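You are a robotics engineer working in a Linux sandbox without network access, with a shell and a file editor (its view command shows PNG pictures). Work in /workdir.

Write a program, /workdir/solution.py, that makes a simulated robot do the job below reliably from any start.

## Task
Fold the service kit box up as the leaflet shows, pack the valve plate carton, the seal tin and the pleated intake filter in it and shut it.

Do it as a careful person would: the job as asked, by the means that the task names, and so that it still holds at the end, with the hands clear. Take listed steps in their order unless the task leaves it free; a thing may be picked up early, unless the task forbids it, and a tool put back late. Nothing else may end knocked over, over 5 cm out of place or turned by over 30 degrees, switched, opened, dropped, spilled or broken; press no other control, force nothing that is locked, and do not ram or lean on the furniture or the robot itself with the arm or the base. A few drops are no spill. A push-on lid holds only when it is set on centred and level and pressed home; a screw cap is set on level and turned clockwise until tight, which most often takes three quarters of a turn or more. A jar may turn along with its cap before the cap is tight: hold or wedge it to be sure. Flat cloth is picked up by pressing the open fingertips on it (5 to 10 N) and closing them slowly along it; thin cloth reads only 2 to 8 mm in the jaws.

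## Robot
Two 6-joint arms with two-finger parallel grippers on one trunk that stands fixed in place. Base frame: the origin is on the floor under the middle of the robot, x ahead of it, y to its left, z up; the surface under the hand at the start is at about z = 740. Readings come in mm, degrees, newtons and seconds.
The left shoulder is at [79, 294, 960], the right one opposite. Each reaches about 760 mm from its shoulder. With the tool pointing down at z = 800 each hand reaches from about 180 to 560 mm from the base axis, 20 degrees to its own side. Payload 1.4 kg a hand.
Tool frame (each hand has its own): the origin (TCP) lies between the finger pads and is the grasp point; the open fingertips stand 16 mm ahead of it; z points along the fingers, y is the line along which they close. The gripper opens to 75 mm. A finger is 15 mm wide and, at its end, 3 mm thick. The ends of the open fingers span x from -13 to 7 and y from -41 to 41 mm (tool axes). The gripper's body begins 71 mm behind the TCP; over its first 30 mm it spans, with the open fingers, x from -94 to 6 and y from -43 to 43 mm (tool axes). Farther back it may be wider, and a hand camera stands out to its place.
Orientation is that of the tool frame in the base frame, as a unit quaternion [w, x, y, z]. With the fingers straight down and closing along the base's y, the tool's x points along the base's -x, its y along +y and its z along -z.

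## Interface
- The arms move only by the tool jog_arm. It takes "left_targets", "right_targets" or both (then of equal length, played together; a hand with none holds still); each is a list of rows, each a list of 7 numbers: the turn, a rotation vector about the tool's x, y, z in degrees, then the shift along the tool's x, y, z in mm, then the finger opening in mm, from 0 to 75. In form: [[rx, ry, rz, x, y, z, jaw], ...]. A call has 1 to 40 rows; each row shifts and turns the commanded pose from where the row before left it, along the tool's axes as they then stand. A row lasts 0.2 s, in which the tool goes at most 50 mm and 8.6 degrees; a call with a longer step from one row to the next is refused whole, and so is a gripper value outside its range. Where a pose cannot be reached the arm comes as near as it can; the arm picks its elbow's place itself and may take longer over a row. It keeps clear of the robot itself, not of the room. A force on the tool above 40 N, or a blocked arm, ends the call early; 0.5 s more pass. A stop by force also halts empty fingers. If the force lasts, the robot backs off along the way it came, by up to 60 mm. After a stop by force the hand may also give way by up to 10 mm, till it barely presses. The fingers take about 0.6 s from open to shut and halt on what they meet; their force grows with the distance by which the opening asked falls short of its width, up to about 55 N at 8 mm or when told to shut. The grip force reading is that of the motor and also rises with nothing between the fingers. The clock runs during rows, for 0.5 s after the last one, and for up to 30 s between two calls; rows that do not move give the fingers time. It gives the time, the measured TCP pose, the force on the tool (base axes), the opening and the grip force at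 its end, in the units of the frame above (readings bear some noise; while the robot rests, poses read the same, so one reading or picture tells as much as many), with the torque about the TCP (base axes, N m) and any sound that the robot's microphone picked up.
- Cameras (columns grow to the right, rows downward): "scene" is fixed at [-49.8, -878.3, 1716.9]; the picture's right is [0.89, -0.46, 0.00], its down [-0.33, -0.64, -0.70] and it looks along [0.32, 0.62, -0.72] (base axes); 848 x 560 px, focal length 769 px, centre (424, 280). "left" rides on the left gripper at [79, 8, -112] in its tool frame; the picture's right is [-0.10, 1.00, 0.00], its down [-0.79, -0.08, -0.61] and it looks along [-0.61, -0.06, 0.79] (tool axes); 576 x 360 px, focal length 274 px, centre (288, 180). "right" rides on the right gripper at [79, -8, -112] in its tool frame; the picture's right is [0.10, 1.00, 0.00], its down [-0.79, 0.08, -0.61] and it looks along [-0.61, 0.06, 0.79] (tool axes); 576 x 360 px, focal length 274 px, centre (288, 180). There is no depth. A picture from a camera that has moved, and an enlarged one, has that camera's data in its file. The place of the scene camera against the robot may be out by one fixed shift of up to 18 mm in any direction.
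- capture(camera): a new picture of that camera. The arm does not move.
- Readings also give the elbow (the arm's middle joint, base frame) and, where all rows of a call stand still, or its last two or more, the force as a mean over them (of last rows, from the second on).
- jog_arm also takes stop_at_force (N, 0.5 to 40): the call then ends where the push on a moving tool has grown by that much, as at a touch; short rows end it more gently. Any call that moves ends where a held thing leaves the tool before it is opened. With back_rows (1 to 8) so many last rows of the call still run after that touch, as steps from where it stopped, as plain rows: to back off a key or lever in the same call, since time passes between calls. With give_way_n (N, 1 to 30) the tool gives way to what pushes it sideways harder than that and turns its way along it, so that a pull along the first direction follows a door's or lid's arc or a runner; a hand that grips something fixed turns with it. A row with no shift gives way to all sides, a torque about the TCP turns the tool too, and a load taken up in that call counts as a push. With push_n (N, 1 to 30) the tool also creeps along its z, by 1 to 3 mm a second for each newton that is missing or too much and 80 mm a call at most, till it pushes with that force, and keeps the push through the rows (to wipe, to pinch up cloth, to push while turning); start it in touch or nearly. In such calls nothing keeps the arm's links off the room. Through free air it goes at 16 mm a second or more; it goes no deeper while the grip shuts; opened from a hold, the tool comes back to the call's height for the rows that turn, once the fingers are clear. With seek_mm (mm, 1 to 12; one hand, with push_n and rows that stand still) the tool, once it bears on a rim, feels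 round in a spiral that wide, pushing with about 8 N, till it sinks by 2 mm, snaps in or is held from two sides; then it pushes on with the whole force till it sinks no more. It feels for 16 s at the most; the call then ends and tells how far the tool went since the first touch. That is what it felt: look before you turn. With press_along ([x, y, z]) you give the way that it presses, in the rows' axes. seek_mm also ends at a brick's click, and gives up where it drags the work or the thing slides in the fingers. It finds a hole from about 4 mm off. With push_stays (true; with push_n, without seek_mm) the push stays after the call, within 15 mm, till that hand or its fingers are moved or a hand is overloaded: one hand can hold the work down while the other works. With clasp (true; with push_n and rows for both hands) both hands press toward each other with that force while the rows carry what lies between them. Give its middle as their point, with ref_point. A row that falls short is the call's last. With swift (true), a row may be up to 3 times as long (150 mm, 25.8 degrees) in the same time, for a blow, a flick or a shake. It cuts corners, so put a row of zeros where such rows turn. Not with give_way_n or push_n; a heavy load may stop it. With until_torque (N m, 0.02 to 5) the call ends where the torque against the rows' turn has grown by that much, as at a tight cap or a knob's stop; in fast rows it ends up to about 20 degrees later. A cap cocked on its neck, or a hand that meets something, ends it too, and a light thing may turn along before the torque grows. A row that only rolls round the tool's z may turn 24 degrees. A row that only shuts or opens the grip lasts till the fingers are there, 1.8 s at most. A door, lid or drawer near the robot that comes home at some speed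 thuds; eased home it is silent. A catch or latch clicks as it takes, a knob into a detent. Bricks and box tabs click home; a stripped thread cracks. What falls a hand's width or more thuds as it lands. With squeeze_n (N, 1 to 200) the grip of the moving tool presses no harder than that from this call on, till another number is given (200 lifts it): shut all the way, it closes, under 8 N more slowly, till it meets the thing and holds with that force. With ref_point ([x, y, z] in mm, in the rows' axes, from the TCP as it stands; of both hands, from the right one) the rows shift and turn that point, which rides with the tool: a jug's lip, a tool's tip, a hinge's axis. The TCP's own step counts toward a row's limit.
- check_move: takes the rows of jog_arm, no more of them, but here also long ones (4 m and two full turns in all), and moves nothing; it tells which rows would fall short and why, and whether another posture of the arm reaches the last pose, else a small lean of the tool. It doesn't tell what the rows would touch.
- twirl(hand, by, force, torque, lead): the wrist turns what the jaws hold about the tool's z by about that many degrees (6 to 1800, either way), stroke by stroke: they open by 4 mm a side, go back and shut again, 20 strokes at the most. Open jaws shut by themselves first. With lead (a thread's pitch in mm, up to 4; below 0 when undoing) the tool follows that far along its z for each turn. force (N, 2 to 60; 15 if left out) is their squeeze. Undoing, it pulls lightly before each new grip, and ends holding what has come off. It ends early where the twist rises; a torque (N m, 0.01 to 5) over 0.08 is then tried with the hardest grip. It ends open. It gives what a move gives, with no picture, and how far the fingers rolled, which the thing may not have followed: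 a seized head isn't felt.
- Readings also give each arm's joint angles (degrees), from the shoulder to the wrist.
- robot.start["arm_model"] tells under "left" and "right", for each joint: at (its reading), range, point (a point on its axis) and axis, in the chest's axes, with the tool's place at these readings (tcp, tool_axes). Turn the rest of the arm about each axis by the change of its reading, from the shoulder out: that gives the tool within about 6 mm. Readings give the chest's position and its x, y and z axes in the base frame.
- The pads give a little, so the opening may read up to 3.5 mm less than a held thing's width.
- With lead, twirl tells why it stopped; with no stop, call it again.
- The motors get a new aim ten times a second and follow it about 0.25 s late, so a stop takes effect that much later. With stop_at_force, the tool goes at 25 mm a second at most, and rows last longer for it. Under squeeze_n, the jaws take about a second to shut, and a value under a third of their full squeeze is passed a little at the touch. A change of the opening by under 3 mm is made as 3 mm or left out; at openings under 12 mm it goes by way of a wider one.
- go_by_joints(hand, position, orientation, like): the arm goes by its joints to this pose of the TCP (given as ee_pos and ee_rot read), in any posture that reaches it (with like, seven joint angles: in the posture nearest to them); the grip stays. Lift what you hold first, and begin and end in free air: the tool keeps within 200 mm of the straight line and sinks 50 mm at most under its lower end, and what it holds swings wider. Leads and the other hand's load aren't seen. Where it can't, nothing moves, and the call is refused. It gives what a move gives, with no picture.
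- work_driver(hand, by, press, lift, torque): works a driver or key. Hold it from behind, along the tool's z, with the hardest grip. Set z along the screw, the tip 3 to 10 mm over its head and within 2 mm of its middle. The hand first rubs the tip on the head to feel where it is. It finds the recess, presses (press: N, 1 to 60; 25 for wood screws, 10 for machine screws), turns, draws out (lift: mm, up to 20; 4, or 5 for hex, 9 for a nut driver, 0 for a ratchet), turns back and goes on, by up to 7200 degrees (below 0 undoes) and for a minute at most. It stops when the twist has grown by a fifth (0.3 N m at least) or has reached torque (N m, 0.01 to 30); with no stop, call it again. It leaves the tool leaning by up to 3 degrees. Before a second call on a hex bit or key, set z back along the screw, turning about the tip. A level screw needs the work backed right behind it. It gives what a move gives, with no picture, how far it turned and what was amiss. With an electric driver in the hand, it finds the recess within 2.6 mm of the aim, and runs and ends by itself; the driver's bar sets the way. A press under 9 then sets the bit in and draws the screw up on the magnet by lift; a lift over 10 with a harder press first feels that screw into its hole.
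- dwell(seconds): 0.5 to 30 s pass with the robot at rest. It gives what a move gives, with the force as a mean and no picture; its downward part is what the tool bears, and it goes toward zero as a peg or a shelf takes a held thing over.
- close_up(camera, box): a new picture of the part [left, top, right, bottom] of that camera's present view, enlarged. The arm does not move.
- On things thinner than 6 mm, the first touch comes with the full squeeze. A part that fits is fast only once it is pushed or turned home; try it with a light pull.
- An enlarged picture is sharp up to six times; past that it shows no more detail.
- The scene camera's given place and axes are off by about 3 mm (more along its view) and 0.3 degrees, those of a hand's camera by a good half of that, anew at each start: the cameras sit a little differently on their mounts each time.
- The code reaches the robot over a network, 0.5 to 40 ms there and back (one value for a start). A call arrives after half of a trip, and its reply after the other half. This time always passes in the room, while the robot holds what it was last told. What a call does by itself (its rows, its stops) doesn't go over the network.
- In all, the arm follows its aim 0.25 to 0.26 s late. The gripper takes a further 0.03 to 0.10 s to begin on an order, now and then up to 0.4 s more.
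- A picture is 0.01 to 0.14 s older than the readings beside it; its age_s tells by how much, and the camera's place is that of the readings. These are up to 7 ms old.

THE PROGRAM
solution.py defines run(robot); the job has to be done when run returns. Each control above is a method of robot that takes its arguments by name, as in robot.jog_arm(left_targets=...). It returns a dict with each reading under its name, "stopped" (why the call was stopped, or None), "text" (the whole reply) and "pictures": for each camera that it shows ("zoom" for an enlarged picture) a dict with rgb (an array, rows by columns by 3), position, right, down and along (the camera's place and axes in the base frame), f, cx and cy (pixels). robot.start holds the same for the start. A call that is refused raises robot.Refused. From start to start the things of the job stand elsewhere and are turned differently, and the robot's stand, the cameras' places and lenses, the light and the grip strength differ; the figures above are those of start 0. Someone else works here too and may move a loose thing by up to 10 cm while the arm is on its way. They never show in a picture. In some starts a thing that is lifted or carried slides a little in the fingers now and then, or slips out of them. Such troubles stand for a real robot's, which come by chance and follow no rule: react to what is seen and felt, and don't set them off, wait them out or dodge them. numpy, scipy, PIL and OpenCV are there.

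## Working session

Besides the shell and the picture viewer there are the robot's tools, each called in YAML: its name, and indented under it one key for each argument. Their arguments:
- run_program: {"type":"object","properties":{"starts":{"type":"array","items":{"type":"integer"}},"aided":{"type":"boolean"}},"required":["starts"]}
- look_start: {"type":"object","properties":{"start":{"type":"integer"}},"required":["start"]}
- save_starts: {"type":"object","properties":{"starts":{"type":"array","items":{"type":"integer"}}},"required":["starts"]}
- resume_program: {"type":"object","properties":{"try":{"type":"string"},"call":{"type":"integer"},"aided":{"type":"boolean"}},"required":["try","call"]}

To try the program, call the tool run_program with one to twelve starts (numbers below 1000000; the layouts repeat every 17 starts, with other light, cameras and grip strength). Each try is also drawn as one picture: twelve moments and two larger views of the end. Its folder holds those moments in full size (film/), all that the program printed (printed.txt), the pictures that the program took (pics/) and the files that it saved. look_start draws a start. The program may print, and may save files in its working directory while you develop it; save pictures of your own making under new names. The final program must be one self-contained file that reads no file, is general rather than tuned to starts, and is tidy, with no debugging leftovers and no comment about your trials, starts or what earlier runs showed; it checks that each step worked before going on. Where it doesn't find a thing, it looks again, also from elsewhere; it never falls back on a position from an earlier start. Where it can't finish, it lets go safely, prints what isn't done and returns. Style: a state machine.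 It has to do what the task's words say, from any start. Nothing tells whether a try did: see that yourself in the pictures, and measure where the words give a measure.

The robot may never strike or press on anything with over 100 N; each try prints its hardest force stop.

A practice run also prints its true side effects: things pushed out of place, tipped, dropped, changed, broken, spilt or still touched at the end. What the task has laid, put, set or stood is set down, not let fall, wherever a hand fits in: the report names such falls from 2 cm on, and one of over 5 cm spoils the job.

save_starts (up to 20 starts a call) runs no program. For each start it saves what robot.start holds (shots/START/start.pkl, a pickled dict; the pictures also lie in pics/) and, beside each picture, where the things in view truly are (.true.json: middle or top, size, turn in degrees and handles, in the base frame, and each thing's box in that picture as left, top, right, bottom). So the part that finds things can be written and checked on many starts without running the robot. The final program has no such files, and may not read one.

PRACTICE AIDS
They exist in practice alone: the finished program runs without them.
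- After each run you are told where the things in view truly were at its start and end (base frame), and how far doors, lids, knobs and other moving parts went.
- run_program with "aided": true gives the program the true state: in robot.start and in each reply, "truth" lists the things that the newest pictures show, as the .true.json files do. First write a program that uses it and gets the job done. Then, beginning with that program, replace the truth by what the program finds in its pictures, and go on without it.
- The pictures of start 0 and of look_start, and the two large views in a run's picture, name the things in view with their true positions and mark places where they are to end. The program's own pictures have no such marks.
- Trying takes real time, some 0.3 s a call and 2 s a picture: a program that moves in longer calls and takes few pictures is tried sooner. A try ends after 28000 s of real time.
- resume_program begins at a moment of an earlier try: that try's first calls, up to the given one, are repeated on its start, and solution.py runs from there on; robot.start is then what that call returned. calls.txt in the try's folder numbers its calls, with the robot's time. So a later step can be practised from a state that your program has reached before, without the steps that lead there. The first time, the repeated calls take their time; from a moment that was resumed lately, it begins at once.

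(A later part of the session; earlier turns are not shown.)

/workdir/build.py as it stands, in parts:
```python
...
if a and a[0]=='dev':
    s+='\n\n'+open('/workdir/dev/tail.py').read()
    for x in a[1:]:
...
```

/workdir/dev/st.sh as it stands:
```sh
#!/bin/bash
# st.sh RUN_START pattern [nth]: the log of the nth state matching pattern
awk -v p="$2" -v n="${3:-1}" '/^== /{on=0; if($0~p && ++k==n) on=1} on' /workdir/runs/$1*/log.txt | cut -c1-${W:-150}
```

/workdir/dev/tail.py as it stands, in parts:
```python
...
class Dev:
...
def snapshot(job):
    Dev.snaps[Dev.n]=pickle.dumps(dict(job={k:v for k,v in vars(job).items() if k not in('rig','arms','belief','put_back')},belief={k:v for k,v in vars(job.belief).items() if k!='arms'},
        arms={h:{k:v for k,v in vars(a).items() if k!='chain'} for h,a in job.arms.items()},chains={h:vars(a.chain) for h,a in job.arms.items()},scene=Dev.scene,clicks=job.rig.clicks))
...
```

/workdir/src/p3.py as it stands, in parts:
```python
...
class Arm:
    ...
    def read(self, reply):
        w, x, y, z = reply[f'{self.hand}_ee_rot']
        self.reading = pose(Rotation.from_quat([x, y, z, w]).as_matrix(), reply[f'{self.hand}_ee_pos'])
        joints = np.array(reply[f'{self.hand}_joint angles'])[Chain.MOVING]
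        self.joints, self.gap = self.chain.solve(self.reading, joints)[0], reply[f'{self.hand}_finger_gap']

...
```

run_program:
  starts: [4,10,0,2,9,16]
  aided: true

```text
start 4: the program crashed; ended at 94 s after 60 calls; force stops 0; side effects: kit box is still touched; picture: runs/094_start4/film.png
truly, at the start (base frame, mm): service kit box middle [529.0, 46.0, 741.0], turned -164.0 degrees; valve plate carton middle [410.0, -447.0, 749.0], turned -93.0 degrees; service kit box inside top [530.0, 44.0, 743.0], turned -164.0 degrees; seal tin middle [461.0, 317.0, 750.0], turned -37.0 degrees; pleated intake filter middle [580.0, 330.0, 751.0], turned 173.0 degrees; service kit box right back ear middle [450.0, -76.0, 741.0], turned to 0.0 degrees (shut 90.0, open 0.0); service kit box right side middle [423.0, 15.0, 741.0], turned to 0.0 degrees (shut 90.0, open 0.0); service kit box right lid wing middle [486.0, -164.0, 741.0], turned to 0.0 degrees (shut 90.0, open 0.0); service kit box right front ear middle [396.0, 109.0, 741.0], turned to -0.0 degrees (shut 90.0, open 0.0); service kit box back wall middle [556.0, -46.0, 741.0], turned to -0.0 degrees (shut 90.0, open 0.0); service kit box lid middle [581.0, -133.0, 741.0], turned to 0.0 degrees (shut 90.0, open 0.0); service kit box lid flap middle [606.0, -215.0, 741.0], turned to 0.0 degrees (shut 90.0, open 0.0); service kit box front wall middle [502.0, 138.0, 741.0], turned to -0.0 degrees (shut 90.0, open 0.0); service kit box wall top middle [495.0, 164.0, 741.0], turned to -0.0 degrees (shut 90.0, open 0.0); service kit box inner wall middle [487.0, 190.0, 741.0], turned to 0.0 degrees (shut 90.0, open 0.0); service kit box left back ear middle [662.0, -14.0, 741.0],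 turned to 0.0 degrees (shut 90.0, open 0.0)
truly, at the end (base frame, mm): service kit box middle [530.0, 47.0, 741.0], turned -164.0 degrees; valve plate carton middle [410.0, -447.0, 749.0], turned -93.0 degrees; service kit box inside top [530.0, 45.0, 743.0], turned -164.0 degrees; seal tin middle [461.0, 317.0, 750.0], turned -37.0 degrees; pleated intake filter middle [580.0, 330.0, 751.0], turned 173.0 degrees; service kit box back wall middle [556.0, -45.0, 741.0], turned to 0.1 degrees (shut 90.0, open 0.0); service kit box right side middle [444.0, 22.0, 765.0], turned to 82.5 degrees (shut 90.0, open 0.0); service kit box right front ear middle [416.0, 116.0, 765.0], turned to -0.8 degrees (shut 90.0, open 0.0); service kit box right back ear middle [470.0, -69.0, 765.0], turned to -0.7 degrees (shut 90.0, open 0.0); service kit box front wall middle [503.0, 139.0, 742.0], turned to 0.0 degrees (shut 90.0, open 0.0); service kit box left side middle [636.0, 78.0, 742.0], turned to 0.1 degrees (shut 90.0, open 0.0); service kit box left back ear middle [662.0, -14.0, 742.0], turned to 0.1 degrees (shut 90.0, open 0.0); service kit box wall top middle [496.0, 165.0, 742.0], turned to -0.0 degrees (shut 90.0, open 0.0); service kit box lid middle [581.0, -132.0, 742.0], turned to -0.1 degrees (shut 90.0, open 0.0); service kit box inner wall middle [488.0, 191.0, 742.0], turned to -0.0 degrees (shut 90.0, open 0.0); service kit box right lid wing middle [486.0, -163.0, 742.0], turned to 0.0 degrees (shut 90.0, open 0.0)
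truly, parts that move: service kit box right back ear turns from 90 (shut) to 0 (open) degrees: 0 at the start, -8.6 to 0 on the way, -0.7 at the end; service kit box right side turns from 90 (shut) to 0 (open) degrees: 0 at the start, 0 to 138.7 on the way, 82.5 at the end; service kit box right lid wing turns from 90 (shut) to 0 (open) degrees: 0 at the start, 0 to 0 on the way, 0 at the end; service kit box right front ear turns from 90 (shut) to 0 (open) degrees: -0 at the start, -8.6 to -0 on the way, -0.8 at the end; service kit box back wall turns from 90 (shut) to 0 (open) degrees: -0 at the start, -0 to 0.1 on the way, 0.1 at the end; service kit box lid turns from 90 (shut) to 0 (open) degrees: 0 at the start, -0.1 to 0 on the way, -0.1 at the end; service kit box lid flap turns from 90 (shut) to 0 (open) degrees: 0 at the start, 0 to 0 on the way, 0 at the end; service kit box front wall turns from 90 (shut) to 0 (open) degrees: -0 at the start, -0 to 0.1 on the way, 0 at the end
     ~~~~~~~^^
  File "solution.py", line 1160, in run
    while state := self.next_state():
                   ~~~~~~~~~~~~~~~^^
  File "solution.py", line 1813, in _next
    snapshot(s); state=real(s); name=state and ' '.join(map(str,[state[0].__name__,*state[1:]])); Dev.states+=1
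    ~~~~~~~~^^^
  File "solution.py", line 1810, in snapshot
    Dev.snaps[Dev.n]=pickle.dumps(dict(job={k:v for k,v in vars(job).items() if k not in('rig','arms','belief','put_back')},belief={k:v for k,v in vars(job.belief).items() if k!='arms'},
                     ~~~~~~~~~~~~^^^^^^^^^^^^^^^^^^^^^^^^^^^^^^^^^^^^^^^^^^^^^^^^^^^^^^^^^^^^^^^^^^^^^^^^^^^^^^^^^^^^^^^^^^^^^^^^^^^^^^^^^^^^^^^^^^^^^^^^^^^^^^^^^^^^^^^^^^^^^^^^^^^^^^^^^
        arms={h:{k:v for k,v in vars(a).items() if k!='chain'} for h,a in job.arms.items()},chains={h:vars(a.chain) for h,a in job.arms.items()},scene=Dev.scene,clicks=job.rig.clicks))
        ^^^^^^^^^^^^^^^^^^^^^^^^^^^^^^^^^^^^^^^^^^^^^^^^^^^^^^^^^^^^^^^^^^^^^^^^^^^^^^^^^^^^^^^^^^^^^^^^^^^^^^^^^^^^^^^^^^^^^^^^^^^^^^^^^^^^^^^^^^^^^^^^^^^^^^^^^^^^^^^^^^^^^^^^^^^^^^^^
_pickle.PicklingError: Can't pickle <class '<run_path>.Hold'>: import of module '<run_path>' failed
Traceback (most recent call last):
  File "solution.py", line 1843, in run
    snapshot(job); pickle.dump(Dev.snaps,open('snaps.pkl','wb')); pickle.dump(Dev.looks,open('looks.pkl','wb'))
    ~~~~~~~~^^^^^
  File "solution.py", line 1810, in snapshot
    Dev.snaps[Dev.n]=pickle.dumps(dict(job={k:v for k,v in vars(job).items() if k not in('rig','arms','belief','put_back')},belief={k:v for k,v in vars(job.belief).items() if k!='arms'},
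                     ~~~~~~~~~~~~^^^^^^^^^^^^^^^^^^^^^^^^^^^^^^^^^^^^^^^^^^^^^^^^^^^^^^^^^^^^^^^^^^^^^^^^^^^^^^^^^^^^^^^^^^^^^^^^^^^^^^^^^^^^^^^^^^^^^^^^^^^^^^^^^^^^^^^^^^^^^^^^^^^^^^^^^
_pickle.PicklingError: Can't pickle <class '<run_path>.Hold'>: import of module '<run_path>' failed

start 10: the program crashed; ended at 205 s after 144 calls; force stops 1, the hardest at 40 N; side effects: kit box is still touched; picture: runs/094_start10/film.png
truly, at the start (base frame, mm): service kit box middle [280.0, -128.0, 741.0], turned -179.0 degrees; valve plate carton middle [223.0, -487.0, 749.0], turned 178.0 degrees; service kit box inside top [281.0, -129.0, 743.0], turned -179.0 degrees; seal tin middle [355.0, 180.0, 750.0], turned 101.0 degrees; pleated intake filter middle [445.0, 178.0, 751.0], turned -106.0 degrees; service kit box inner wall middle [279.0, 23.0, 741.0], turned to 0.0 degrees (shut 90.0, open 0.0); service kit box lid middle [283.0, -314.0, 741.0], turned to -0.0 degrees (shut 90.0, open 0.0); service kit box wall top middle [279.0, -4.0, 741.0], turned to -0.0 degrees (shut 90.0, open 0.0); service kit box back wall middle [282.0, -223.0, 741.0], turned to -0.0 degrees (shut 90.0, open 0.0); service kit box front wall middle [279.0, -32.0, 741.0], turned to -0.0 degrees (shut 90.0, open 0.0); service kit box left lid wing middle [383.0, -315.0, 741.0], turned to 0.0 degrees (shut 90.0, open 0.0); service kit box right lid wing middle [183.0, -318.0, 741.0], turned to 0.0 degrees (shut 90.0, open 0.0); service kit box left back ear middle [392.0, -221.0, 741.0], turned to 0.0 degrees (shut 90.0, open 0.0); service kit box lid flap middle [284.0, -400.0, 741.0], turned to 0.0 degrees (shut 90.0, open 0.0); service kit box left front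 ear middle [390.0, -29.0, 741.0], turned to -0.0 degrees (shut 90.0, open 0.0); service kit box left side middle [391.0, -126.0, 741.0], turned to 0.0 degrees (shut 90.0, open 0.0)
truly, at the end (base frame, mm): service kit box middle [276.0, -131.0, 741.0], turned 178.0 degrees; valve plate carton middle [274.0, -498.0, 749.0], turned 179.0 degrees; service kit box inside top [276.0, -132.0, 743.0], turned 178.0 degrees; service kit box front wall middle [280.0, -35.0, 742.0], turned to 0.1 degrees (shut 90.0, open 0.0); service kit box left side middle [379.0, -135.0, 759.0], turned to 47.6 degrees (shut 90.0, open 0.0); service kit box wall top middle [281.0, -8.0, 742.0], turned to -0.0 degrees (shut 90.0, open 0.0); service kit box left back ear middle [375.0, -230.0, 759.0], turned to 0.2 degrees (shut 90.0, open 0.0); service kit box inner wall middle [282.0, 19.0, 742.0], turned to -0.0 degrees (shut 90.0, open 0.0); service kit box right side middle [165.0, -126.0, 742.0], turned to 0.0 degrees (shut 90.0, open 0.0); service kit box right front ear middle [169.0, -29.0, 742.0], turned to 0.1 degrees (shut 90.0, open 0.0); service kit box left front ear middle [383.0, -37.0, 759.0], turned to -1.4 degrees (shut 90.0, open 0.0); service kit box back wall middle [272.0, -226.0, 741.0], turned to 0.0 degrees (shut 90.0, open 0.0); service kit box left lid wing middle [369.0, -324.0, 742.0], turned to 0.0 degrees (shut 90.0, open 0.0); service kit box right back ear middle [162.0, -221.0, 742.0], turned to 0.3 degrees (shut 90.0, open 0.0); service kit box lid middle [269.0, -317.0, 742.0], turned to 0.0 degrees (shut 90.0, open 0.0); service kit box right lid wing middle [169.0, -316.0, 742.0], turned to 0.0 degrees (shut 90.0, open 0.0)
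truly, parts that move: service kit box inner wall turns from 90 (shut) to 0 (open) degrees: 0 at the start, 0 to 0 on the way, -0 at the end; service kit box lid turns from 90 (shut) to 0 (open) degrees: -0 at the start, -0.1 to 0.1 on the way, 0 at the end; service kit box wall top turns from 90 (shut) to 0 (open) degrees: -0 at the start, -0 to -0 on the way, -0 at the end; service kit box back wall turns from 90 (shut) to 0 (open) degrees: -0 at the start, -0 to 0.2 on the way, 0 at the end; service kit box front wall turns from 90 (shut) to 0 (open) degrees: -0 at the start, -0 to 0.1 on the way, 0.1 at the end; service kit box left lid wing turns from 90 (shut) to 0 (open) degrees: 0 at the start, 0 to 0 on the way, 0 at the end; service kit box right lid wing turns from 90 (shut) to 0 (open) degrees: 0 at the start, 0 to 0 on the way, 0 at the end; service kit box left back ear turns from 90 (shut) to 0 (open) degrees: 0 at the start, 0 to 0.2 on the way, 0.2 at the end
     ~~~~~~~^^
  File "solution.py", line 1160, in run
    while state := self.next_state():
                   ~~~~~~~~~~~~~~~^^
  File "solution.py", line 1813, in _next
    snapshot(s); state=real(s); name=state and ' '.join(map(str,[state[0].__name__,*state[1:]])); Dev.states+=1
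    ~~~~~~~~^^^
  File "solution.py", line 1810, in snapshot
    Dev.snaps[Dev.n]=pickle.dumps(dict(job={k:v for k,v in vars(job).items() if k not in('rig','arms','belief','put_back')},belief={k:v for k,v in vars(job.belief).items() if k!='arms'},
                     ~~~~~~~~~~~~^^^^^^^^^^^^^^^^^^^^^^^^^^^^^^^^^^^^^^^^^^^^^^^^^^^^^^^^^^^^^^^^^^^^^^^^^^^^^^^^^^^^^^^^^^^^^^^^^^^^^^^^^^^^^^^^^^^^^^^^^^^^^^^^^^^^^^^^^^^^^^^^^^^^^^^^^
        arms={h:{k:v for k,v in vars(a).items() if k!='chain'} for h,a in job.arms.items()},chains={h:vars(a.chain) for h,a in job.arms.items()},scene=Dev.scene,clicks=job.rig.clicks))
        ^^^^^^^^^^^^^^^^^^^^^^^^^^^^^^^^^^^^^^^^^^^^^^^^^^^^^^^^^^^^^^^^^^^^^^^^^^^^^^^^^^^^^^^^^^^^^^^^^^^^^^^^^^^^^^^^^^^^^^^^^^^^^^^^^^^^^^^^^^^^^^^^^^^^^^^^^^^^^^^^^^^^^^^^^^^^^^^^
_pickle.PicklingError: Can't pickle <class '<run_path>.Hold'>: import of module '<run_path>' failed
Traceback (most recent call last):
  File "solution.py", line 1843, in run
    snapshot(job); pickle.dump(Dev.snaps,open('snaps.pkl','wb')); pickle.dump(Dev.looks,open('looks.pkl','wb'))
    ~~~~~~~~^^^^^
  File "solution.py", line 1810, in snapshot
    Dev.snaps[Dev.n]=pickle.dumps(dict(job={k:v for k,v in vars(job).items() if k not in('rig','arms','belief','put_back')},belief={k:v for k,v in vars(job.belief).items() if k!='arms'},
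                     ~~~~~~~~~~~~^^^^^^^^^^^^^^^^^^^^^^^^^^^^^^^^^^^^^^^^^^^^^^^^^^^^^^^^^^^^^^^^^^^^^^^^^^^^^^^^^^^^^^^^^^^^^^^^^^^^^^^^^^^^^^^^^^^^^^^^^^^^^^^^^^^^^^^^^^^^^^^^^^^^^^^^^
_pickle.PicklingError: Can't pickle <class '<run_path>.Hold'>: import of module '<run_path>' failed

start 0: the program crashed; ended at 148 s after 104 calls; force stops 0; side effects: kit box is still touched; picture: runs/094_start0/film.png
truly, at the start (base frame, mm): service kit box middle [354.0, 42.0, 741.0], turned 173.0 degrees; valve plate carton middle [424.0, -407.0, 749.0], turned 165.0 degrees; service kit box inside top [354.0, 40.0, 743.0], turned 173.0 degrees; pleated intake filter middle [465.0, 257.0, 751.0], turned -92.0 degrees; service kit box lid middle [330.0, -143.0, 741.0], turned to -0.0 degrees (shut 90.0, open 0.0); service kit box back wall middle [342.0, -53.0, 741.0], turned to -0.0 degrees (shut 90.0, open 0.0); service kit box right lid wing middle [230.0, -133.0, 741.0], turned to 0.0 degrees (shut 90.0, open 0.0); service kit box inner wall middle [373.0, 191.0, 741.0], turned to 0.0 degrees (shut 90.0, open 0.0); service kit box wall top middle [369.0, 164.0, 741.0], turned to -0.0 degrees (shut 90.0, open 0.0); service kit box right back ear middle [232.0, -39.0, 741.0], turned to 0.0 degrees (shut 90.0, open 0.0); service kit box front wall middle [366.0, 137.0, 741.0], turned to -0.0 degrees (shut 90.0, open 0.0); service kit box left lid wing middle [429.0, -159.0, 741.0], turned to 0.0 degrees (shut 90.0, open 0.0); service kit box lid flap middle [319.0, -228.0, 741.0], turned to 0.0 degrees (shut 90.0, open 0.0); service kit box right front ear middle [256.0, 152.0, 741.0], turned to -0.0 degrees (shut 90.0, open 0.0); service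 kit box left back ear middle [451.0, -67.0, 741.0], turned to 0.0 degrees (shut 90.0, open 0.0); service kit box right side middle [244.0, 56.0, 741.0], turned to 0.0 degrees (shut 90.0, open 0.0)
truly, at the end (base frame, mm): service kit box middle [350.0, 41.0, 741.0], turned 172.0 degrees; valve plate carton middle [424.0, -407.0, 749.0], turned 165.0 degrees; service kit box inside top [350.0, 39.0, 743.0], turned 172.0 degrees; seal tin middle [265.0, 310.0, 750.0], turned -135.0 degrees; pleated intake filter middle [482.0, 283.0, 751.0], turned -93.0 degrees; service kit box front wall middle [364.0, 136.0, 742.0], turned to 0.1 degrees (shut 90.0, open 0.0); service kit box wall top middle [368.0, 163.0, 742.0], turned to -0.0 degrees (shut 90.0, open 0.0); service kit box inner wall middle [371.0, 190.0, 742.0], turned to -0.0 degrees (shut 90.0, open 0.0); service kit box right side middle [241.0, 56.0, 742.0], turned to 0.1 degrees (shut 90.0, open 0.0); service kit box right front ear middle [255.0, 153.0, 742.0], turned to 0.0 degrees (shut 90.0, open 0.0); service kit box left side middle [448.0, 27.0, 763.0], turned to 61.3 degrees (shut 90.0, open 0.0); service kit box left front ear middle [464.0, 123.0, 761.0], turned to -6.9 degrees (shut 90.0, open 0.0); service kit box back wall middle [337.0, -54.0, 741.0], turned to 0.0 degrees (shut 90.0, open 0.0); service kit box left back ear middle [434.0, -67.0, 763.0], turned to 0.2 degrees (shut 90.0, open 0.0); service kit box right back ear middle [228.0, -38.0, 742.0], turned to 0.2 degrees (shut 90.0, open 0.0); service kit box left lid wing middle [423.0, -160.0, 742.0], turned to 0.0 degrees (shut 90.0, open 0.0)
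truly, parts that move: service kit box lid turns from 90 (shut) to 0 (open) degrees: -0 at the start, -0.2 to -0 on the way, -0 at the end; service kit box back wall turns from 90 (shut) to 0 (open) degrees: -0 at the start, -0 to 0.2 on the way, 0 at the end; service kit box right lid wing turns from 90 (shut) to 0 (open) degrees: 0 at the start, 0 to 0 on the way, 0 at the end; service kit box inner wall turns from 90 (shut) to 0 (open) degrees: 0 at the start, 0 to 0 on the way, -0 at the end; service kit box wall top turns from 90 (shut) to 0 (open) degrees: -0 at the start, -0 to -0 on the way, -0 at the end; service kit box right back ear turns from 90 (shut) to 0 (open) degrees: 0 at the start, 0 to 0.2 on the way, 0.2 at the end; service kit box front wall turns from 90 (shut) to 0 (open) degrees: -0 at the start, -0 to 0.1 on the way, 0.1 at the end; service kit box left lid wing turns from 90 (shut) to 0 (open) degrees: 0 at the start, 0 to 0 on the way, 0 at the end
     ~~~~~~~^^
  File "solution.py", line 1160, in run
    while state := self.next_state():
                   ~~~~~~~~~~~~~~~^^
  File "solution.py", line 1813, in _next
    snapshot(s); state=real(s); name=state and ' '.join(map(str,[state[0].__name__,*state[1:]])); Dev.states+=1
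    ~~~~~~~~^^^
  File "solution.py", line 1810, in snapshot
    Dev.snaps[Dev.n]=pickle.dumps(dict(job={k:v for k,v in vars(job).items() if k not in('rig','arms','belief','put_back')},belief={k:v for k,v in vars(job.belief).items() if k!='arms'},
                     ~~~~~~~~~~~~^^^^^^^^^^^^^^^^^^^^^^^^^^^^^^^^^^^^^^^^^^^^^^^^^^^^^^^^^^^^^^^^^^^^^^^^^^^^^^^^^^^^^^^^^^^^^^^^^^^^^^^^^^^^^^^^^^^^^^^^^^^^^^^^^^^^^^^^^^^^^^^^^^^^^^^^^
        arms={h:{k:v for k,v in vars(a).items() if k!='chain'} for h,a in job.arms.items()},chains={h:vars(a.chain) for h,a in job.arms.items()},scene=Dev.scene,clicks=job.rig.clicks))
        ^^^^^^^^^^^^^^^^^^^^^^^^^^^^^^^^^^^^^^^^^^^^^^^^^^^^^^^^^^^^^^^^^^^^^^^^^^^^^^^^^^^^^^^^^^^^^^^^^^^^^^^^^^^^^^^^^^^^^^^^^^^^^^^^^^^^^^^^^^^^^^^^^^^^^^^^^^^^^^^^^^^^^^^^^^^^^^^^
_pickle.PicklingError: Can't pickle <class '<run_path>.Hold'>: import of module '<run_path>' failed
Traceback (most recent call last):
  File "solution.py", line 1843, in run
    snapshot(job); pickle.dump(Dev.snaps,open('snaps.pkl','wb')); pickle.dump(Dev.looks,open('looks.pkl','wb'))
    ~~~~~~~~^^^^^
  File "solution.py", line 1810, in snapshot
    Dev.snaps[Dev.n]=pickle.dumps(dict(job={k:v for k,v in vars(job).items() if k not in('rig','arms','belief','put_back')},belief={k:v for k,v in vars(job.belief).items() if k!='arms'},
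                     ~~~~~~~~~~~~^^^^^^^^^^^^^^^^^^^^^^^^^^^^^^^^^^^^^^^^^^^^^^^^^^^^^^^^^^^^^^^^^^^^^^^^^^^^^^^^^^^^^^^^^^^^^^^^^^^^^^^^^^^^^^^^^^^^^^^^^^^^^^^^^^^^^^^^^^^^^^^^^^^^^^^^^
_pickle.PicklingError: Can't pickle <class '<run_path>.Hold'>: import of module '<run_path>' failed

start 2: the program ran to its end; ended at 228 s after 148 calls; force stops 0; side effects: none; picture: runs/094_start2/film.png
truly, at the start (base frame, mm): service kit box middle [328.0, 17.0, 741.0], turned -162.0 degrees; valve plate carton middle [322.0, -381.0, 749.0], turned 70.0 degrees; service kit box inside top [328.0, 15.0, 743.0], turned -162.0 degrees; seal tin middle [227.0, 267.0, 750.0], turned 28.0 degrees; pleated intake filter middle [412.0, 248.0, 751.0], turned 58.0 degrees; service kit box inner wall middle [282.0, 160.0, 741.0], turned to 0.0 degrees (shut 90.0, open 0.0); service kit box wall top middle [290.0, 134.0, 741.0], turned to -0.0 degrees (shut 90.0, open 0.0); service kit box left front ear middle [403.0, 144.0, 741.0], turned to -0.0 degrees (shut 90.0, open 0.0); service kit box front wall middle [298.0, 108.0, 741.0], turned to -0.0 degrees (shut 90.0, open 0.0); service kit box right back ear middle [252.0, -108.0, 741.0], turned to 0.0 degrees (shut 90.0, open 0.0); service kit box right side middle [222.0, -17.0, 741.0], turned to 0.0 degrees (shut 90.0, open 0.0); service kit box back wall middle [357.0, -74.0, 741.0], turned to -0.0 degrees (shut 90.0, open 0.0); service kit box right lid wing middle [291.0, -194.0, 741.0], turned to 0.0 degrees (shut 90.0, open 0.0); service kit box right front ear middle [193.0, 76.0, 741.0], turned to -0.0 degrees (shut 90.0, open 0.0); service kit box left side middle [433.0, 51.0, 741.0],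 turned to 0.0 degrees (shut 90.0, open 0.0); service kit box lid middle [385.0, -160.0, 741.0], turned to -0.0 degrees (shut 90.0, open 0.0)
truly, at the end (base frame, mm): service kit box middle [328.0, 17.0, 741.0], turned -162.0 degrees; valve plate carton middle [333.0, -394.0, 749.0], turned -2.0 degrees; service kit box inside top [328.0, 15.0, 743.0], turned -162.0 degrees; seal tin middle [227.0, 267.0, 750.0], turned 28.0 degrees; pleated intake filter middle [428.0, 266.0, 751.0], turned 58.0 degrees; service kit box lid flap middle [411.0, -243.0, 742.0], turned to 0.0 degrees (shut 90.0, open 0.0); service kit box right lid wing middle [290.0, -194.0, 742.0], turned to -0.0 degrees (shut 90.0, open 0.0); service kit box inner wall middle [282.0, 159.0, 742.0], turned to -0.0 degrees (shut 90.0, open 0.0); service kit box lid middle [385.0, -161.0, 742.0], turned to -0.0 degrees (shut 90.0, open 0.0); service kit box wall top middle [290.0, 134.0, 742.0], turned to 0.0 degrees (shut 90.0, open 0.0); service kit box left front ear middle [403.0, 143.0, 746.0], turned to -0.0 degrees (shut 90.0, open 0.0); service kit box front wall middle [298.0, 108.0, 742.0], turned to 0.0 degrees (shut 90.0, open 0.0); service kit box right back ear middle [252.0, -108.0, 742.0], turned to 0.2 degrees (shut 90.0, open 0.0); service kit box left lid wing middle [481.0, -133.0, 742.0], turned to 0.0 degrees (shut 90.0, open 0.0); service kit box back wall middle [357.0, -75.0, 742.0], turned to 0.0 degrees (shut 90.0, open 0.0); service kit box right front ear middle [193.0, 75.0, 742.0], turned to 0.0 degrees (shut 90.0, open 0.0)
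truly, parts that move: service kit box inner wall turns from 90 (shut) to 0 (open) degrees: 0 at the start, 0 to 0 on the way, -0 at the end; service kit box wall top turns from 90 (shut) to 0 (open) degrees: -0 at the start, -0 to -0 on the way, 0 at the end; service kit box left front ear turns from 90 (shut) to 0 (open) degrees: -0 at the start, -0 to -0 on the way, -0 at the end; service kit box front wall turns from 90 (shut) to 0 (open) degrees: -0 at the start, -0 to -0 on the way, 0 at the end; service kit box right back ear turns from 90 (shut) to 0 (open) degrees: 0 at the start, 0 to 0.2 on the way, 0.2 at the end; service kit box right side turns from 90 (shut) to 0 (open) degrees: 0 at the start, 0 to 0.1 on the way, 0.1 at the end; service kit box back wall turns from 90 (shut) to 0 (open) degrees: -0 at the start, -0 to 0.2 on the way, 0 at the end; service kit box right lid wing turns from 90 (shut) to 0 (open) degrees: 0 at the start, 0 to 0 on the way, -0 at the end
pry side- right failed: stopped in row 1 (right hand): the arm was blocked (hand on something outside); the commanded pose is now the measured one
fold side- right failed: left hand out of reach, approached as far as the arm can: row 2 (row 2: the arm would meet the robot's body; short by 5.0 mm and 1.0 degrees)
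fold side- right failed: left hand out of reach, approached as far as the arm can: row 3 (row 3: the arm would meet the robot's body; short by 14.0 mm and 3.0 degrees)
fold side- right failed: left hand out of reach, approached as far as the arm can: row 2 (row 2: the arm would meet the robot's body; short by 7.0 mm and 1.0 degrees)
end: calls 148 clock 228.5 states 8

start 9: the program crashed; ended at 239 s after 150 calls; force stops 0; side effects: kit box is still touched; picture: runs/094_start9/film.png
truly, at the start (base frame, mm): service kit box middle [318.0, -4.0, 741.0], turned 164.0 degrees; valve plate carton middle [433.0, -431.0, 749.0], turned -84.0 degrees; service kit box inside top [317.0, -6.0, 743.0], turned 164.0 degrees; seal tin middle [223.0, 225.0, 750.0], turned 145.0 degrees; pleated intake filter middle [423.0, 209.0, 751.0], turned -81.0 degrees; service kit box back wall middle [292.0, -96.0, 741.0], turned to -0.0 degrees (shut 90.0, open 0.0); service kit box lid middle [267.0, -183.0, 741.0], turned to 0.0 degrees (shut 90.0, open 0.0); service kit box left back ear middle [398.0, -126.0, 741.0], turned to 0.0 degrees (shut 90.0, open 0.0); service kit box left lid wing middle [362.0, -214.0, 741.0], turned to 0.0 degrees (shut 90.0, open 0.0); service kit box left side middle [424.0, -35.0, 741.0], turned to 0.0 degrees (shut 90.0, open 0.0); service kit box right back ear middle [186.0, -65.0, 741.0], turned to 0.0 degrees (shut 90.0, open 0.0); service kit box right lid wing middle [170.0, -158.0, 741.0], turned to 0.0 degrees (shut 90.0, open 0.0); service kit box wall top middle [352.0, 114.0, 741.0], turned to -0.0 degrees (shut 90.0, open 0.0); service kit box inner wall middle [359.0, 140.0, 741.0], turned to 0.0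 degrees (shut 90.0, open 0.0); service kit box right front ear middle [239.0, 120.0, 741.0], turned to -0.0 degrees (shut 90.0, open 0.0); service kit box front wall middle [344.0, 88.0, 741.0], turned to -0.0 degrees (shut 90.0, open 0.0)
truly, at the end (base frame, mm): service kit box middle [317.0, -7.0, 741.0], turned 163.0 degrees; valve plate carton middle [433.0, -431.0, 749.0], turned -84.0 degrees; service kit box inside top [317.0, -9.0, 743.0], turned 163.0 degrees; seal tin middle [223.0, 225.0, 750.0], turned 145.0 degrees; pleated intake filter middle [414.0, 242.0, 751.0], turned -81.0 degrees; service kit box front wall middle [345.0, 84.0, 742.0], turned to 0.1 degrees (shut 90.0, open 0.0); service kit box wall top middle [354.0, 110.0, 742.0], turned to -0.0 degrees (shut 90.0, open 0.0); service kit box left side middle [408.0, -35.0, 764.0], turned to 67.9 degrees (shut 90.0, open 0.0); service kit box left back ear middle [380.0, -126.0, 764.0], turned to 0.1 degrees (shut 90.0, open 0.0); service kit box inner wall middle [361.0, 136.0, 742.0], turned to -0.0 degrees (shut 90.0, open 0.0); service kit box right front ear middle [240.0, 119.0, 742.0], turned to 0.0 degrees (shut 90.0, open 0.0); service kit box right side middle [211.0, 26.0, 742.0], turned to 0.1 degrees (shut 90.0, open 0.0); service kit box left front ear middle [442.0, 56.0, 762.0], turned to -10.8 degrees (shut 90.0, open 0.0); service kit box back wall middle [289.0, -99.0, 741.0], turned to 0.0 degrees (shut 90.0, open 0.0); service kit box left lid wing middle [357.0, -218.0, 742.0], turned to 0.0 degrees (shut 90.0, open 0.0); service kit box right back ear middle [183.0, -65.0, 742.0], turned to 0.3 degrees (shut 90.0, open 0.0)
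truly, parts that move: service kit box back wall turns from 90 (shut) to 0 (open) degrees: -0 at the start, -0 to 0.3 on the way, 0 at the end; service kit box lid turns from 90 (shut) to 0 (open) degrees: 0 at the start, -0.1 to 0 on the way, -0.1 at the end; service kit box left back ear turns from 90 (shut) to 0 (open) degrees: 0 at the start, 0 to 0.1 on the way, 0.1 at the end; service kit box left lid wing turns from 90 (shut) to 0 (open) degrees: 0 at the start, 0 to 0 on the way, 0 at the end; service kit box left side turns from 90 (shut) to 0 (open) degrees: 0 at the start, 0 to 106.5 on the way, 67.9 at the end; service kit box right back ear turns from 90 (shut) to 0 (open) degrees: 0 at the start, 0 to 0.3 on the way, 0.3 at the end; service kit box right lid wing turns from 90 (shut) to 0 (open) degrees: 0 at the start, 0 to 0 on the way, -0 at the end; service kit box wall top turns from 90 (shut) to 0 (open) degrees: -0 at the start, -0 to -0 on the way, -0 at the end
     ~~~~~~~^^
  File "solution.py", line 1160, in run
    while state := self.next_state():
                   ~~~~~~~~~~~~~~~^^
  File "solution.py", line 1813, in _next
    snapshot(s); state=real(s); name=state and ' '.join(map(str,[state[0].__name__,*state[1:]])); Dev.states+=1
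    ~~~~~~~~^^^
  File "solution.py", line 1810, in snapshot
    Dev.snaps[Dev.n]=pickle.dumps(dict(job={k:v for k,v in vars(job).items() if k not in('rig','arms','belief','put_back')},belief={k:v for k,v in vars(job.belief).items() if k!='arms'},
                     ~~~~~~~~~~~~^^^^^^^^^^^^^^^^^^^^^^^^^^^^^^^^^^^^^^^^^^^^^^^^^^^^^^^^^^^^^^^^^^^^^^^^^^^^^^^^^^^^^^^^^^^^^^^^^^^^^^^^^^^^^^^^^^^^^^^^^^^^^^^^^^^^^^^^^^^^^^^^^^^^^^^^^
        arms={h:{k:v for k,v in vars(a).items() if k!='chain'} for h,a in job.arms.items()},chains={h:vars(a.chain) for h,a in job.arms.items()},scene=Dev.scene,clicks=job.rig.clicks))
        ^^^^^^^^^^^^^^^^^^^^^^^^^^^^^^^^^^^^^^^^^^^^^^^^^^^^^^^^^^^^^^^^^^^^^^^^^^^^^^^^^^^^^^^^^^^^^^^^^^^^^^^^^^^^^^^^^^^^^^^^^^^^^^^^^^^^^^^^^^^^^^^^^^^^^^^^^^^^^^^^^^^^^^^^^^^^^^^^
_pickle.PicklingError: Can't pickle <class '<run_path>.Hold'>: import of module '<run_path>' failed
Traceback (most recent call last):
  File "solution.py", line 1843, in run
    snapshot(job); pickle.dump(Dev.snaps,open('snaps.pkl','wb')); pickle.dump(Dev.looks,open('looks.pkl','wb'))
    ~~~~~~~~^^^^^
  File "solution.py", line 1810, in snapshot
    Dev.snaps[Dev.n]=pickle.dumps(dict(job={k:v for k,v in vars(job).items() if k not in('rig','arms','belief','put_back')},belief={k:v for k,v in vars(job.belief).items() if k!='arms'},
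                     ~~~~~~~~~~~~^^^^^^^^^^^^^^^^^^^^^^^^^^^^^^^^^^^^^^^^^^^^^^^^^^^^^^^^^^^^^^^^^^^^^^^^^^^^^^^^^^^^^^^^^^^^^^^^^^^^^^^^^^^^^^^^^^^^^^^^^^^^^^^^^^^^^^^^^^^^^^^^^^^^^^^^^
_pickle.PicklingError: Can't pickle <class '<run_path>.Hold'>: import of module '<run_path>' failed

start 16: the program crashed; ended at 87 s after 54 calls; force stops 0; side effects: kit box is still touched; picture: runs/094_start16/film.png
truly, at the start (base frame, mm): service kit box middle [459.0, -34.0, 741.0], turned -178.0 degrees; valve plate carton middle [540.0, -422.0, 749.0], turned 66.0 degrees; service kit box inside top [459.0, -36.0, 743.0], turned -178.0 degrees; seal tin middle [525.0, 221.0, 750.0], turned 13.0 degrees; pleated intake filter middle [608.0, 147.0, 751.0], turned 64.0 degrees; service kit box right front ear middle [344.0, 58.0, 741.0], turned to -0.0 degrees (shut 90.0, open 0.0); service kit box inner wall middle [452.0, 116.0, 741.0], turned to 0.0 degrees (shut 90.0, open 0.0); service kit box right back ear middle [353.0, -134.0, 741.0], turned to 0.0 degrees (shut 90.0, open 0.0); service kit box wall top middle [454.0, 89.0, 741.0], turned to -0.0 degrees (shut 90.0, open 0.0); service kit box front wall middle [455.0, 62.0, 741.0], turned to -0.0 degrees (shut 90.0, open 0.0); service kit box right side middle [348.0, -39.0, 741.0], turned to 0.0 degrees (shut 90.0, open 0.0); service kit box right lid wing middle [367.0, -227.0, 741.0], turned to 0.0 degrees (shut 90.0, open 0.0); service kit box back wall middle [463.0, -130.0, 741.0], turned to -0.0 degrees (shut 90.0, open 0.0); service kit box lid middle [467.0, -220.0, 741.0], turned to -0.0 degrees (shut 90.0, open 0.0); service kit box left front ear middle [565.0, 68.0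, 741.0], turned to -0.0 degrees (shut 90.0, open 0.0); service kit box lid flap middle [471.0, -306.0, 741.0], turned to 0.0 degrees (shut 90.0, open 0.0)
truly, at the end (base frame, mm): service kit box middle [459.0, -35.0, 741.0], turned -177.0 degrees; valve plate carton middle [540.0, -422.0, 749.0], turned 66.0 degrees; service kit box inside top [459.0, -36.0, 743.0], turned -177.0 degrees; pleated intake filter middle [608.0, 147.0, 751.0], turned 64.0 degrees; service kit box front wall middle [454.0, 61.0, 742.0], turned to 0.0 degrees (shut 90.0, open 0.0); service kit box right side middle [369.0, -39.0, 765.0], turned to 82.5 degrees (shut 90.0, open 0.0); service kit box right back ear middle [373.0, -134.0, 765.0], turned to -1.0 degrees (shut 90.0, open 0.0); service kit box wall top middle [453.0, 88.0, 742.0], turned to 0.0 degrees (shut 90.0, open 0.0); service kit box right front ear middle [364.0, 58.0, 765.0], turned to -0.9 degrees (shut 90.0, open 0.0); service kit box inner wall middle [452.0, 115.0, 742.0], turned to 0.0 degrees (shut 90.0, open 0.0); service kit box back wall middle [463.0, -130.0, 742.0], turned to 0.1 degrees (shut 90.0, open 0.0); service kit box left side middle [569.0, -29.0, 742.0], turned to 0.0 degrees (shut 90.0, open 0.0); service kit box left front ear middle [565.0, 68.0, 742.0], turned to 0.1 degrees (shut 90.0, open 0.0); service kit box right lid wing middle [368.0, -228.0, 742.0], turned to 0.0 degrees (shut 90.0, open 0.0); service kit box lid middle [468.0, -221.0, 742.0], turned to -0.1 degrees (shut 90.0, open 0.0); service kit box left back ear middle [574.0, -125.0, 742.0], turned to 0.2 degrees (shut 90.0, open 0.0)
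truly, parts that move: service kit box right front ear turns from 90 (shut) to 0 (open) degrees: -0 at the start, -8.7 to -0 on the way, -0.9 at the end; service kit box inner wall turns from 90 (shut) to 0 (open) degrees: 0 at the start, 0 to 0 on the way, 0 at the end; service kit box right back ear turns from 90 (shut) to 0 (open) degrees: 0 at the start, -8.7 to 0.1 on the way, -1 at the end; service kit box wall top turns from 90 (shut) to 0 (open) degrees: -0 at the start, -0 to -0 on the way, 0 at the end; service kit box front wall turns from 90 (shut) to 0 (open) degrees: -0 at the start, -0 to -0 on the way, 0 at the end; service kit box right side turns from 90 (shut) to 0 (open) degrees: 0 at the start, 0 to 138.7 on the way, 82.5 at the end; service kit box right lid wing turns from 90 (shut) to 0 (open) degrees: 0 at the start, 0 to 0 on the way, 0 at the end; service kit box back wall turns from 90 (shut) to 0 (open) degrees: -0 at the start, -0 to 0.3 on the way, 0.1 at the end
     ~~~~~~~^^
  File "solution.py", line 1160, in run
    while state := self.next_state():
                   ~~~~~~~~~~~~~~~^^
  File "solution.py", line 1813, in _next
    snapshot(s); state=real(s); name=state and ' '.join(map(str,[state[0].__name__,*state[1:]])); Dev.states+=1
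    ~~~~~~~~^^^
  File "solution.py", line 1810, in snapshot
    Dev.snaps[Dev.n]=pickle.dumps(dict(job={k:v for k,v in vars(job).items() if k not in('rig','arms','belief','put_back')},belief={k:v for k,v in vars(job.belief).items() if k!='arms'},
                     ~~~~~~~~~~~~^^^^^^^^^^^^^^^^^^^^^^^^^^^^^^^^^^^^^^^^^^^^^^^^^^^^^^^^^^^^^^^^^^^^^^^^^^^^^^^^^^^^^^^^^^^^^^^^^^^^^^^^^^^^^^^^^^^^^^^^^^^^^^^^^^^^^^^^^^^^^^^^^^^^^^^^^
        arms={h:{k:v for k,v in vars(a).items() if k!='chain'} for h,a in job.arms.items()},chains={h:vars(a.chain) for h,a in job.arms.items()},scene=Dev.scene,clicks=job.rig.clicks))
        ^^^^^^^^^^^^^^^^^^^^^^^^^^^^^^^^^^^^^^^^^^^^^^^^^^^^^^^^^^^^^^^^^^^^^^^^^^^^^^^^^^^^^^^^^^^^^^^^^^^^^^^^^^^^^^^^^^^^^^^^^^^^^^^^^^^^^^^^^^^^^^^^^^^^^^^^^^^^^^^^^^^^^^^^^^^^^^^^
_pickle.PicklingError: Can't pickle <class '<run_path>.Hold'>: import of module '<run_path>' failed
Traceback (most recent call last):
  File "solution.py", line 1843, in run
    snapshot(job); pickle.dump(Dev.snaps,open('snaps.pkl','wb')); pickle.dump(Dev.looks,open('looks.pkl','wb'))
    ~~~~~~~~^^^^^
  File "solution.py", line 1810, in snapshot
    Dev.snaps[Dev.n]=pickle.dumps(dict(job={k:v for k,v in vars(job).items() if k not in('rig','arms','belief','put_back')},belief={k:v for k,v in vars(job.belief).items() if k!='arms'},
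                     ~~~~~~~~~~~~^^^^^^^^^^^^^^^^^^^^^^^^^^^^^^^^^^^^^^^^^^^^^^^^^^^^^^^^^^^^^^^^^^^^^^^^^^^^^^^^^^^^^^^^^^^^^^^^^^^^^^^^^^^^^^^^^^^^^^^^^^^^^^^^^^^^^^^^^^^^^^^^^^^^^^^^^
_pickle.PicklingError: Can't pickle <class '<run_path>.Hold'>: import of module '<run_path>' failed
```

```bash
cd /workdir && python - <<'EOF'
s=open('/workdir/dev/tail.py').read()
s=s.replace("job={k:v for k,v in vars(job).items() if k not in('rig','arms','belief','put_back')}","job={k:({h:tuple(d) if isinstance(d,tuple) else d for h,d in v.items()} if k=='doing' else v) for k,v in vars(job).items() if k not in('rig','arms','belief','put_back')}")
s=s.replace("    snapshot(s); state=real(s)","    with contextlib.suppress(Exception): snapshot(s)\n    state=real(s)")
s=s.replace("    snapshot(job); pickle.dump(Dev.snaps,open('snaps.pkl','wb')); pickle.dump(Dev.looks,open('looks.pkl','wb'))\n","    try: snapshot(job); pickle.dump(Dev.snaps,open('snaps.pkl','wb')); pickle.dump(Dev.looks,open('looks.pkl','wb'))\n    except Exception as e: print('dev:',e)\n")
open('/workdir/dev/tail.py','w').write(s)
EOF
W=150 dev/st.sh 094_start0 "fold side" 1 | cut -c1-130 | tail -n +6
```

```text
 64 hold:1026 l[12,-38,3] e[4,0,0] f[0,2,-6] g0 |
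 65 hold:1027 l[13,-39,1] e[5,-1,-2] f[0,5,-20] g0 |
 66 fold:1365 r[-144,44,68] e[-4,2,-0] g75 |
  look 67 r 123/3 box0,-3,-1
 68 stroke:1392 r[-144,41,3] e[-2,-1,-2] g75 |
 71 stroke:1395 r[-129,44,1] e[5,2,-5] f[5,0,-1] g75 |
 72 stroke:1399 r[-123,44,18] e[6,2,-3] f[6,0,2] g75 | side-=33
 73 stroke:1399 r[-115,44,27] e[3,2,-5] f[6,0,1] g75 | side-=47
 74 stroke:1399 r[-105,44,35] e[3,2,-5] f[5,0,0] g75 | side-=64
 75 stroke:1399 r[-89,44,40] e[6,2,-4] f[4,0,-0] g75 | side-=84 box=351,42,741,172
 76 stroke:1410 wait |
 77 stroke:1413 r[-132,47,64] e[0,5,-6] g75 | side-=43
  look 78 r 124/6 box2,-3,-0 side-=44(43)
 79 stroke:1392 r[-131,43,20] e[-2,1,1] g75 |
 83 stroke:1395 r[-118,45,14] e[3,3,-5] f[1,0,0] g75 |
 84 stroke:1399 r[-102,45,24] e[6,3,-5] f[4,0,0] g75 | side-=66
 85 stroke:1399 r[-85,45,29] e[6,3,-5] f[5,0,0] g75 | side-=86
 86 stroke:1399 r[-80,45,29] e[-3,3,-4] f[5,0,-1] g75 | side-=96 fe-=-4
 87 stroke:1399 r[-80,45,28] e[-8,3,-1] f[4,0,-1] g75 | fe-=-6
 88 stroke:1399 r[-79,45,28] e[-8,3,-1] f[5,0,-2] g75 | side-=98
 89 stroke:1399 r[-78,46,28] e[-6,4,-2] f[6,0,-2] g75 | fe-=-10
 90 stroke:1399 r[-76,46,27] e[-6,4,-1] f[7,0,-3] g75 | side-=102 fe-=-13
 91 stroke:1399 r[-76,45,27] e[-7,3,-0] f[7,0,-4] g75 | fe-=-15
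 92 stroke:1399 r[-76,46,27] e[-7,4,-0] f[7,0,-4] g75 |
 93 stroke:1399 r[-75,45,27] e[-7,3,-0] f[7,0,-4] g75 |
 94 stroke:1399 r[-75,46,27] e[-7,4,-0] f[7,0,-4] g75 | side-=104
 95 stroke:1399 r[-75,46,27] e[-6,4,-0] f[7,0,-4] g75 |
 96 stroke:1399 r[-75,46,27] e[-6,4,-1] f[7,0,-4] g75 | fe-=-17
 97 stroke:1399 r[-75,46,27] e[-6,4,-1] f[7,0,-4] g75 |
 98 stroke:1407 r[-75,46,25] e[-11,4,1] f[4,0,-7] g75 |
 99 stroke:1408 wait |
 100 stroke:1410 wait |
 101 stroke:1413 r[-109,43,67] e[-3,1,-3] g75 | side-=61 fe-=-7
  look 102 r FAILED 52/72 box3,-2,-0 side-=81(61) fe-=-0(-7)
 103 fold:1371 r[-110,43,159] e[-4,1,-1] g75 |
  look 104 r 101/10 box2,-2,-0 side-=62(61) fe-=-0(-7)
Traceback (most recent call last):
  File "solution.py", line 1841, in run
    else: job.run()
          ~~~~~~~^^
  File "solution.py", line 1160, in run
    while state := self.next_state():
                   ~~~~~~~~~~~~~~~^^
  File "solution.py", line 1813, in _next
    snapshot(s); state=real(s); name=state and ' '.join(map(str,[state[0].__name__,*state[1:]])); Dev.states+=1
    ~~~~~~~~^^^
  File "solution.py", line 1810, in snapshot
    Dev.snaps[Dev.n]=pickle.dumps(dict(job={k:v for k,v in vars(job).items() if k not in('rig','arms','belief','put_back')},belief
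                     ~~~~~~~~~~~~^^^^^^^^^^^^^^^^^^^^^^^^^^^^^^^^^^^^^^^^^^^^^^^^^^^^^^^^^^^^^^^^^^^^^^^^^^^^^^^^^^^^^^^^^^^^^^^^^
_pickle.PicklingError: Can't pickle <class '<run_path>.Hold'>: import of module '<run_path>' failed
```

```bash
cd /workdir && W=150 dev/st.sh 094_start2 "pry side" 1 | cut -c1-140 | head -24; W=150 dev/st.sh 094_start2 "fold side" 1 | head -12;  W=150 dev/st.sh 094_start10 "fold side" 1 | grep -v "^ *File\|^  *[~^]" | head -30
```

```text
== 27 t=37 pry side- right
 28 pry:1330 r[-64,51,27] e[2,-4,2] g75 |
  look 29 r 86/5 box-8,-2,-0
 30 pry:1333 r[-62,54,8] e[4,-1,-1] g75 |
 34 pry:1335 r[-69,53,5] e[-3,-2,2] f[0,0,-5] g75 |
 35 pry:1336 r[-70,53,4] e[-4,-2,1] f[0,0,-12] g75 |
 36 pry:1337 r[-68,50,2] e[-2,-5,-1] f[4,0,-20] g75 |
 37 pry:1339 grip r[-68,49,2] e[-2,-6,-1] f[4,0,-20] g59 | box=331,18,741,198
 38 pry:1349 r[-76,50,0] e[0,-5,-3] f[4,0,-25] g59 |
 39 pry:1349 r[-73,49,-0] e[4,-6,-3] f[4,0,-25] g59 | side-=4
 40 pry:1349 r[-71,49,-1] e[5,-6,-4] f[4,0,-25] g58 | side-=9
 41 pry:1349 r[-69,50,-1] e[7,-5,-4] f[4,0,-25] g58 | side-=14
 42 pry:1349 r[-69,50,-1] e[7,-5,-4] f[4,0,-25] g58 | side-=19
 43 pry:1349 r[-68,50,-1] e[8,-5,-4] f[4,0,-25] g57 | side-=24
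 44 pry:1349 r[-68,50,-2] e[8,-5,-5] f[4,0,-25] g56 | side-=29
  TEXT 45 stopped in row 1 (right hand): the arm was blocked (hand on something outside)
 45 pry:1349 r[-76,49,5] e[0,0,0] g51 | side-=11 box=328,17,741,198
TROUBLE 45 stopped in row 1 (right hand): the arm was blocked (hand on something outside); the commanded pose is now the measured one
 46 withdraw:1186 r[-82,49,9] e[-5,-1,4] g63 |
 47 park:992 r[147,371,174] e[-2,3,4] g75 |
 49 survey:1050 l[-3,-222,249] e[0,2,-1] g75 r[138,215,254] e[1,1,4] g75 |
 52 survey:1050 l[-104,-192,249] e[-1,0,-1] g75 r[38,246,247] e[1,0,-3] g75 |
  look 54 l 193/0 box-5,-1,-0 side-=8(11)
  look 54 r 229/0 box-6,-3,-1
== 77 t=104 fold side- right
 78 park:992 l[-80,-363,171] e[-1,-2,1] g75 |
 79 fold:1365 r[-138,39,66] e[2,-3,-2] g75 |
 80 hold:1023 l[7,-40,74] e[-1,-2,-1] g0 |
  look 81 l 153/0 box-7,-5,-1
 82 hold:1024 l[10,-41,22] e[2,-3,-2] g0 |
 86 hold:1026 l[9,-40,3] e[1,-2,0] f[0,2,-6] g0 |
  TEXT 87 left hand out of reach, : row 2 (row 2: the arm would meet the robot's body; short by 5.0 mm and 1.0 degrees)
 87 hold:1027 l[10,-40,2] e[0,0,0] g0 lag[0,4,1,3,5,-1] |
TROUBLE 87 left hand out of reach, approached as far as the arm can: row 2 (row 2: the arm would meet the robot's body; short by 5.0 mm and 1.0 degree
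 88 withdraw:1186 l[10,-33,8] e[0,7,6] g12 |
 89 park:992 l[-78,-360,169] e[0,1,-1] g75 |
== 104 t=154 fold side- right
 105 fold:1365 r[-139,42,65] e[1,0,-3] g75 |
 106 hold:1023 l[6,-35,76] e[-2,3,1] g0 |
  look 107 l 132/0 box-6,3,-1 side-=13(14)
 108 hold:1024 l[7,-37,25] e[-1,1,1] g0 |
 112 hold:1026 l[9,-39,4] e[1,-1,1] f[1,2,-6] g0 |
 113 hold:1027 l[11,-39,2] e[3,-1,-1] f[2,5,-20] g0 |
 114 fold:1365 r[-139,41,66] e[0,0,-2] g75 |
  look 115 r 111/0 box-5,4,-1
 116 stroke:1392 r[-142,42,6] e[0,0,1] g75 |
 117 stroke:1395 r[-129,42,1] e[5,0,-4] f[5,0,-1] g75 |
 118 stroke:1399 r[-121,42,18] e[6,0,-3] f[6,0,2] g75 | side-=35
 119 stroke:1399 r[-111,43,29] e[7,1,-3] f[5,0,1] g75 | side-=55
 120 stroke:1399 r[-95,43,38] e[7,1,-3] f[5,0,-0] g75 | side-=77 fe-=-3
 121 stroke:1410 wait |
 122 stroke:1413 r[-135,42,68] e[0,0,-2] g75 | side-=40
  look 123 r 115/0 box-5,5,-1 side-=39(40)
 124 stroke:1392 r[-135,40,18] e[-2,-2,2] g75 |
 127 stroke:1395 r[-122,43,13] e[2,1,-3] f[1,0,0] g75 |
 128 stroke:1399 r[-103,43,25] e[8,1,-2] f[4,0,0] g75 | side-=64
 129 stroke:1399 r[-90,42,30] e[2,0,-3] f[5,0,0] g75 | side-=80 fe-=-9
 130 stroke:1399 r[-88,44,30] e[-7,2,-3] f[5,0,0] g75 | box=280,-129,741,180
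 131 stroke:1399 r[-87,44,30] e[-7,2,-3] f[6,0,-0] g75 |
 132 stroke:1399 r[-85,46,30] e[-5,4,-3] f[7,0,-0] g75 |
 133 stroke:1399 r[-84,45,30] e[-5,3,-3] f[8,0,-1] g75 |
 134 stroke:1399 r[-82,46,30] e[-4,4,-3] f[9,0,-1] g75 |
 135 stroke:1399 r[-81,47,30] e[-4,5,-2] f[9,0,-1] g75 | side-=83 box=277,-130,741,178
 136 stroke:1399 r[-81,47,30] e[-5,5,-2] f[9,0,-2] g75 |
 137 stroke:1399 r[-81,47,30] e[-6,5,-1] f[9,0,-2] g75 |
 138 stroke:1399 r[-81,47,30] e[-5,5,-1] f[9,0,-2] g75 |
```

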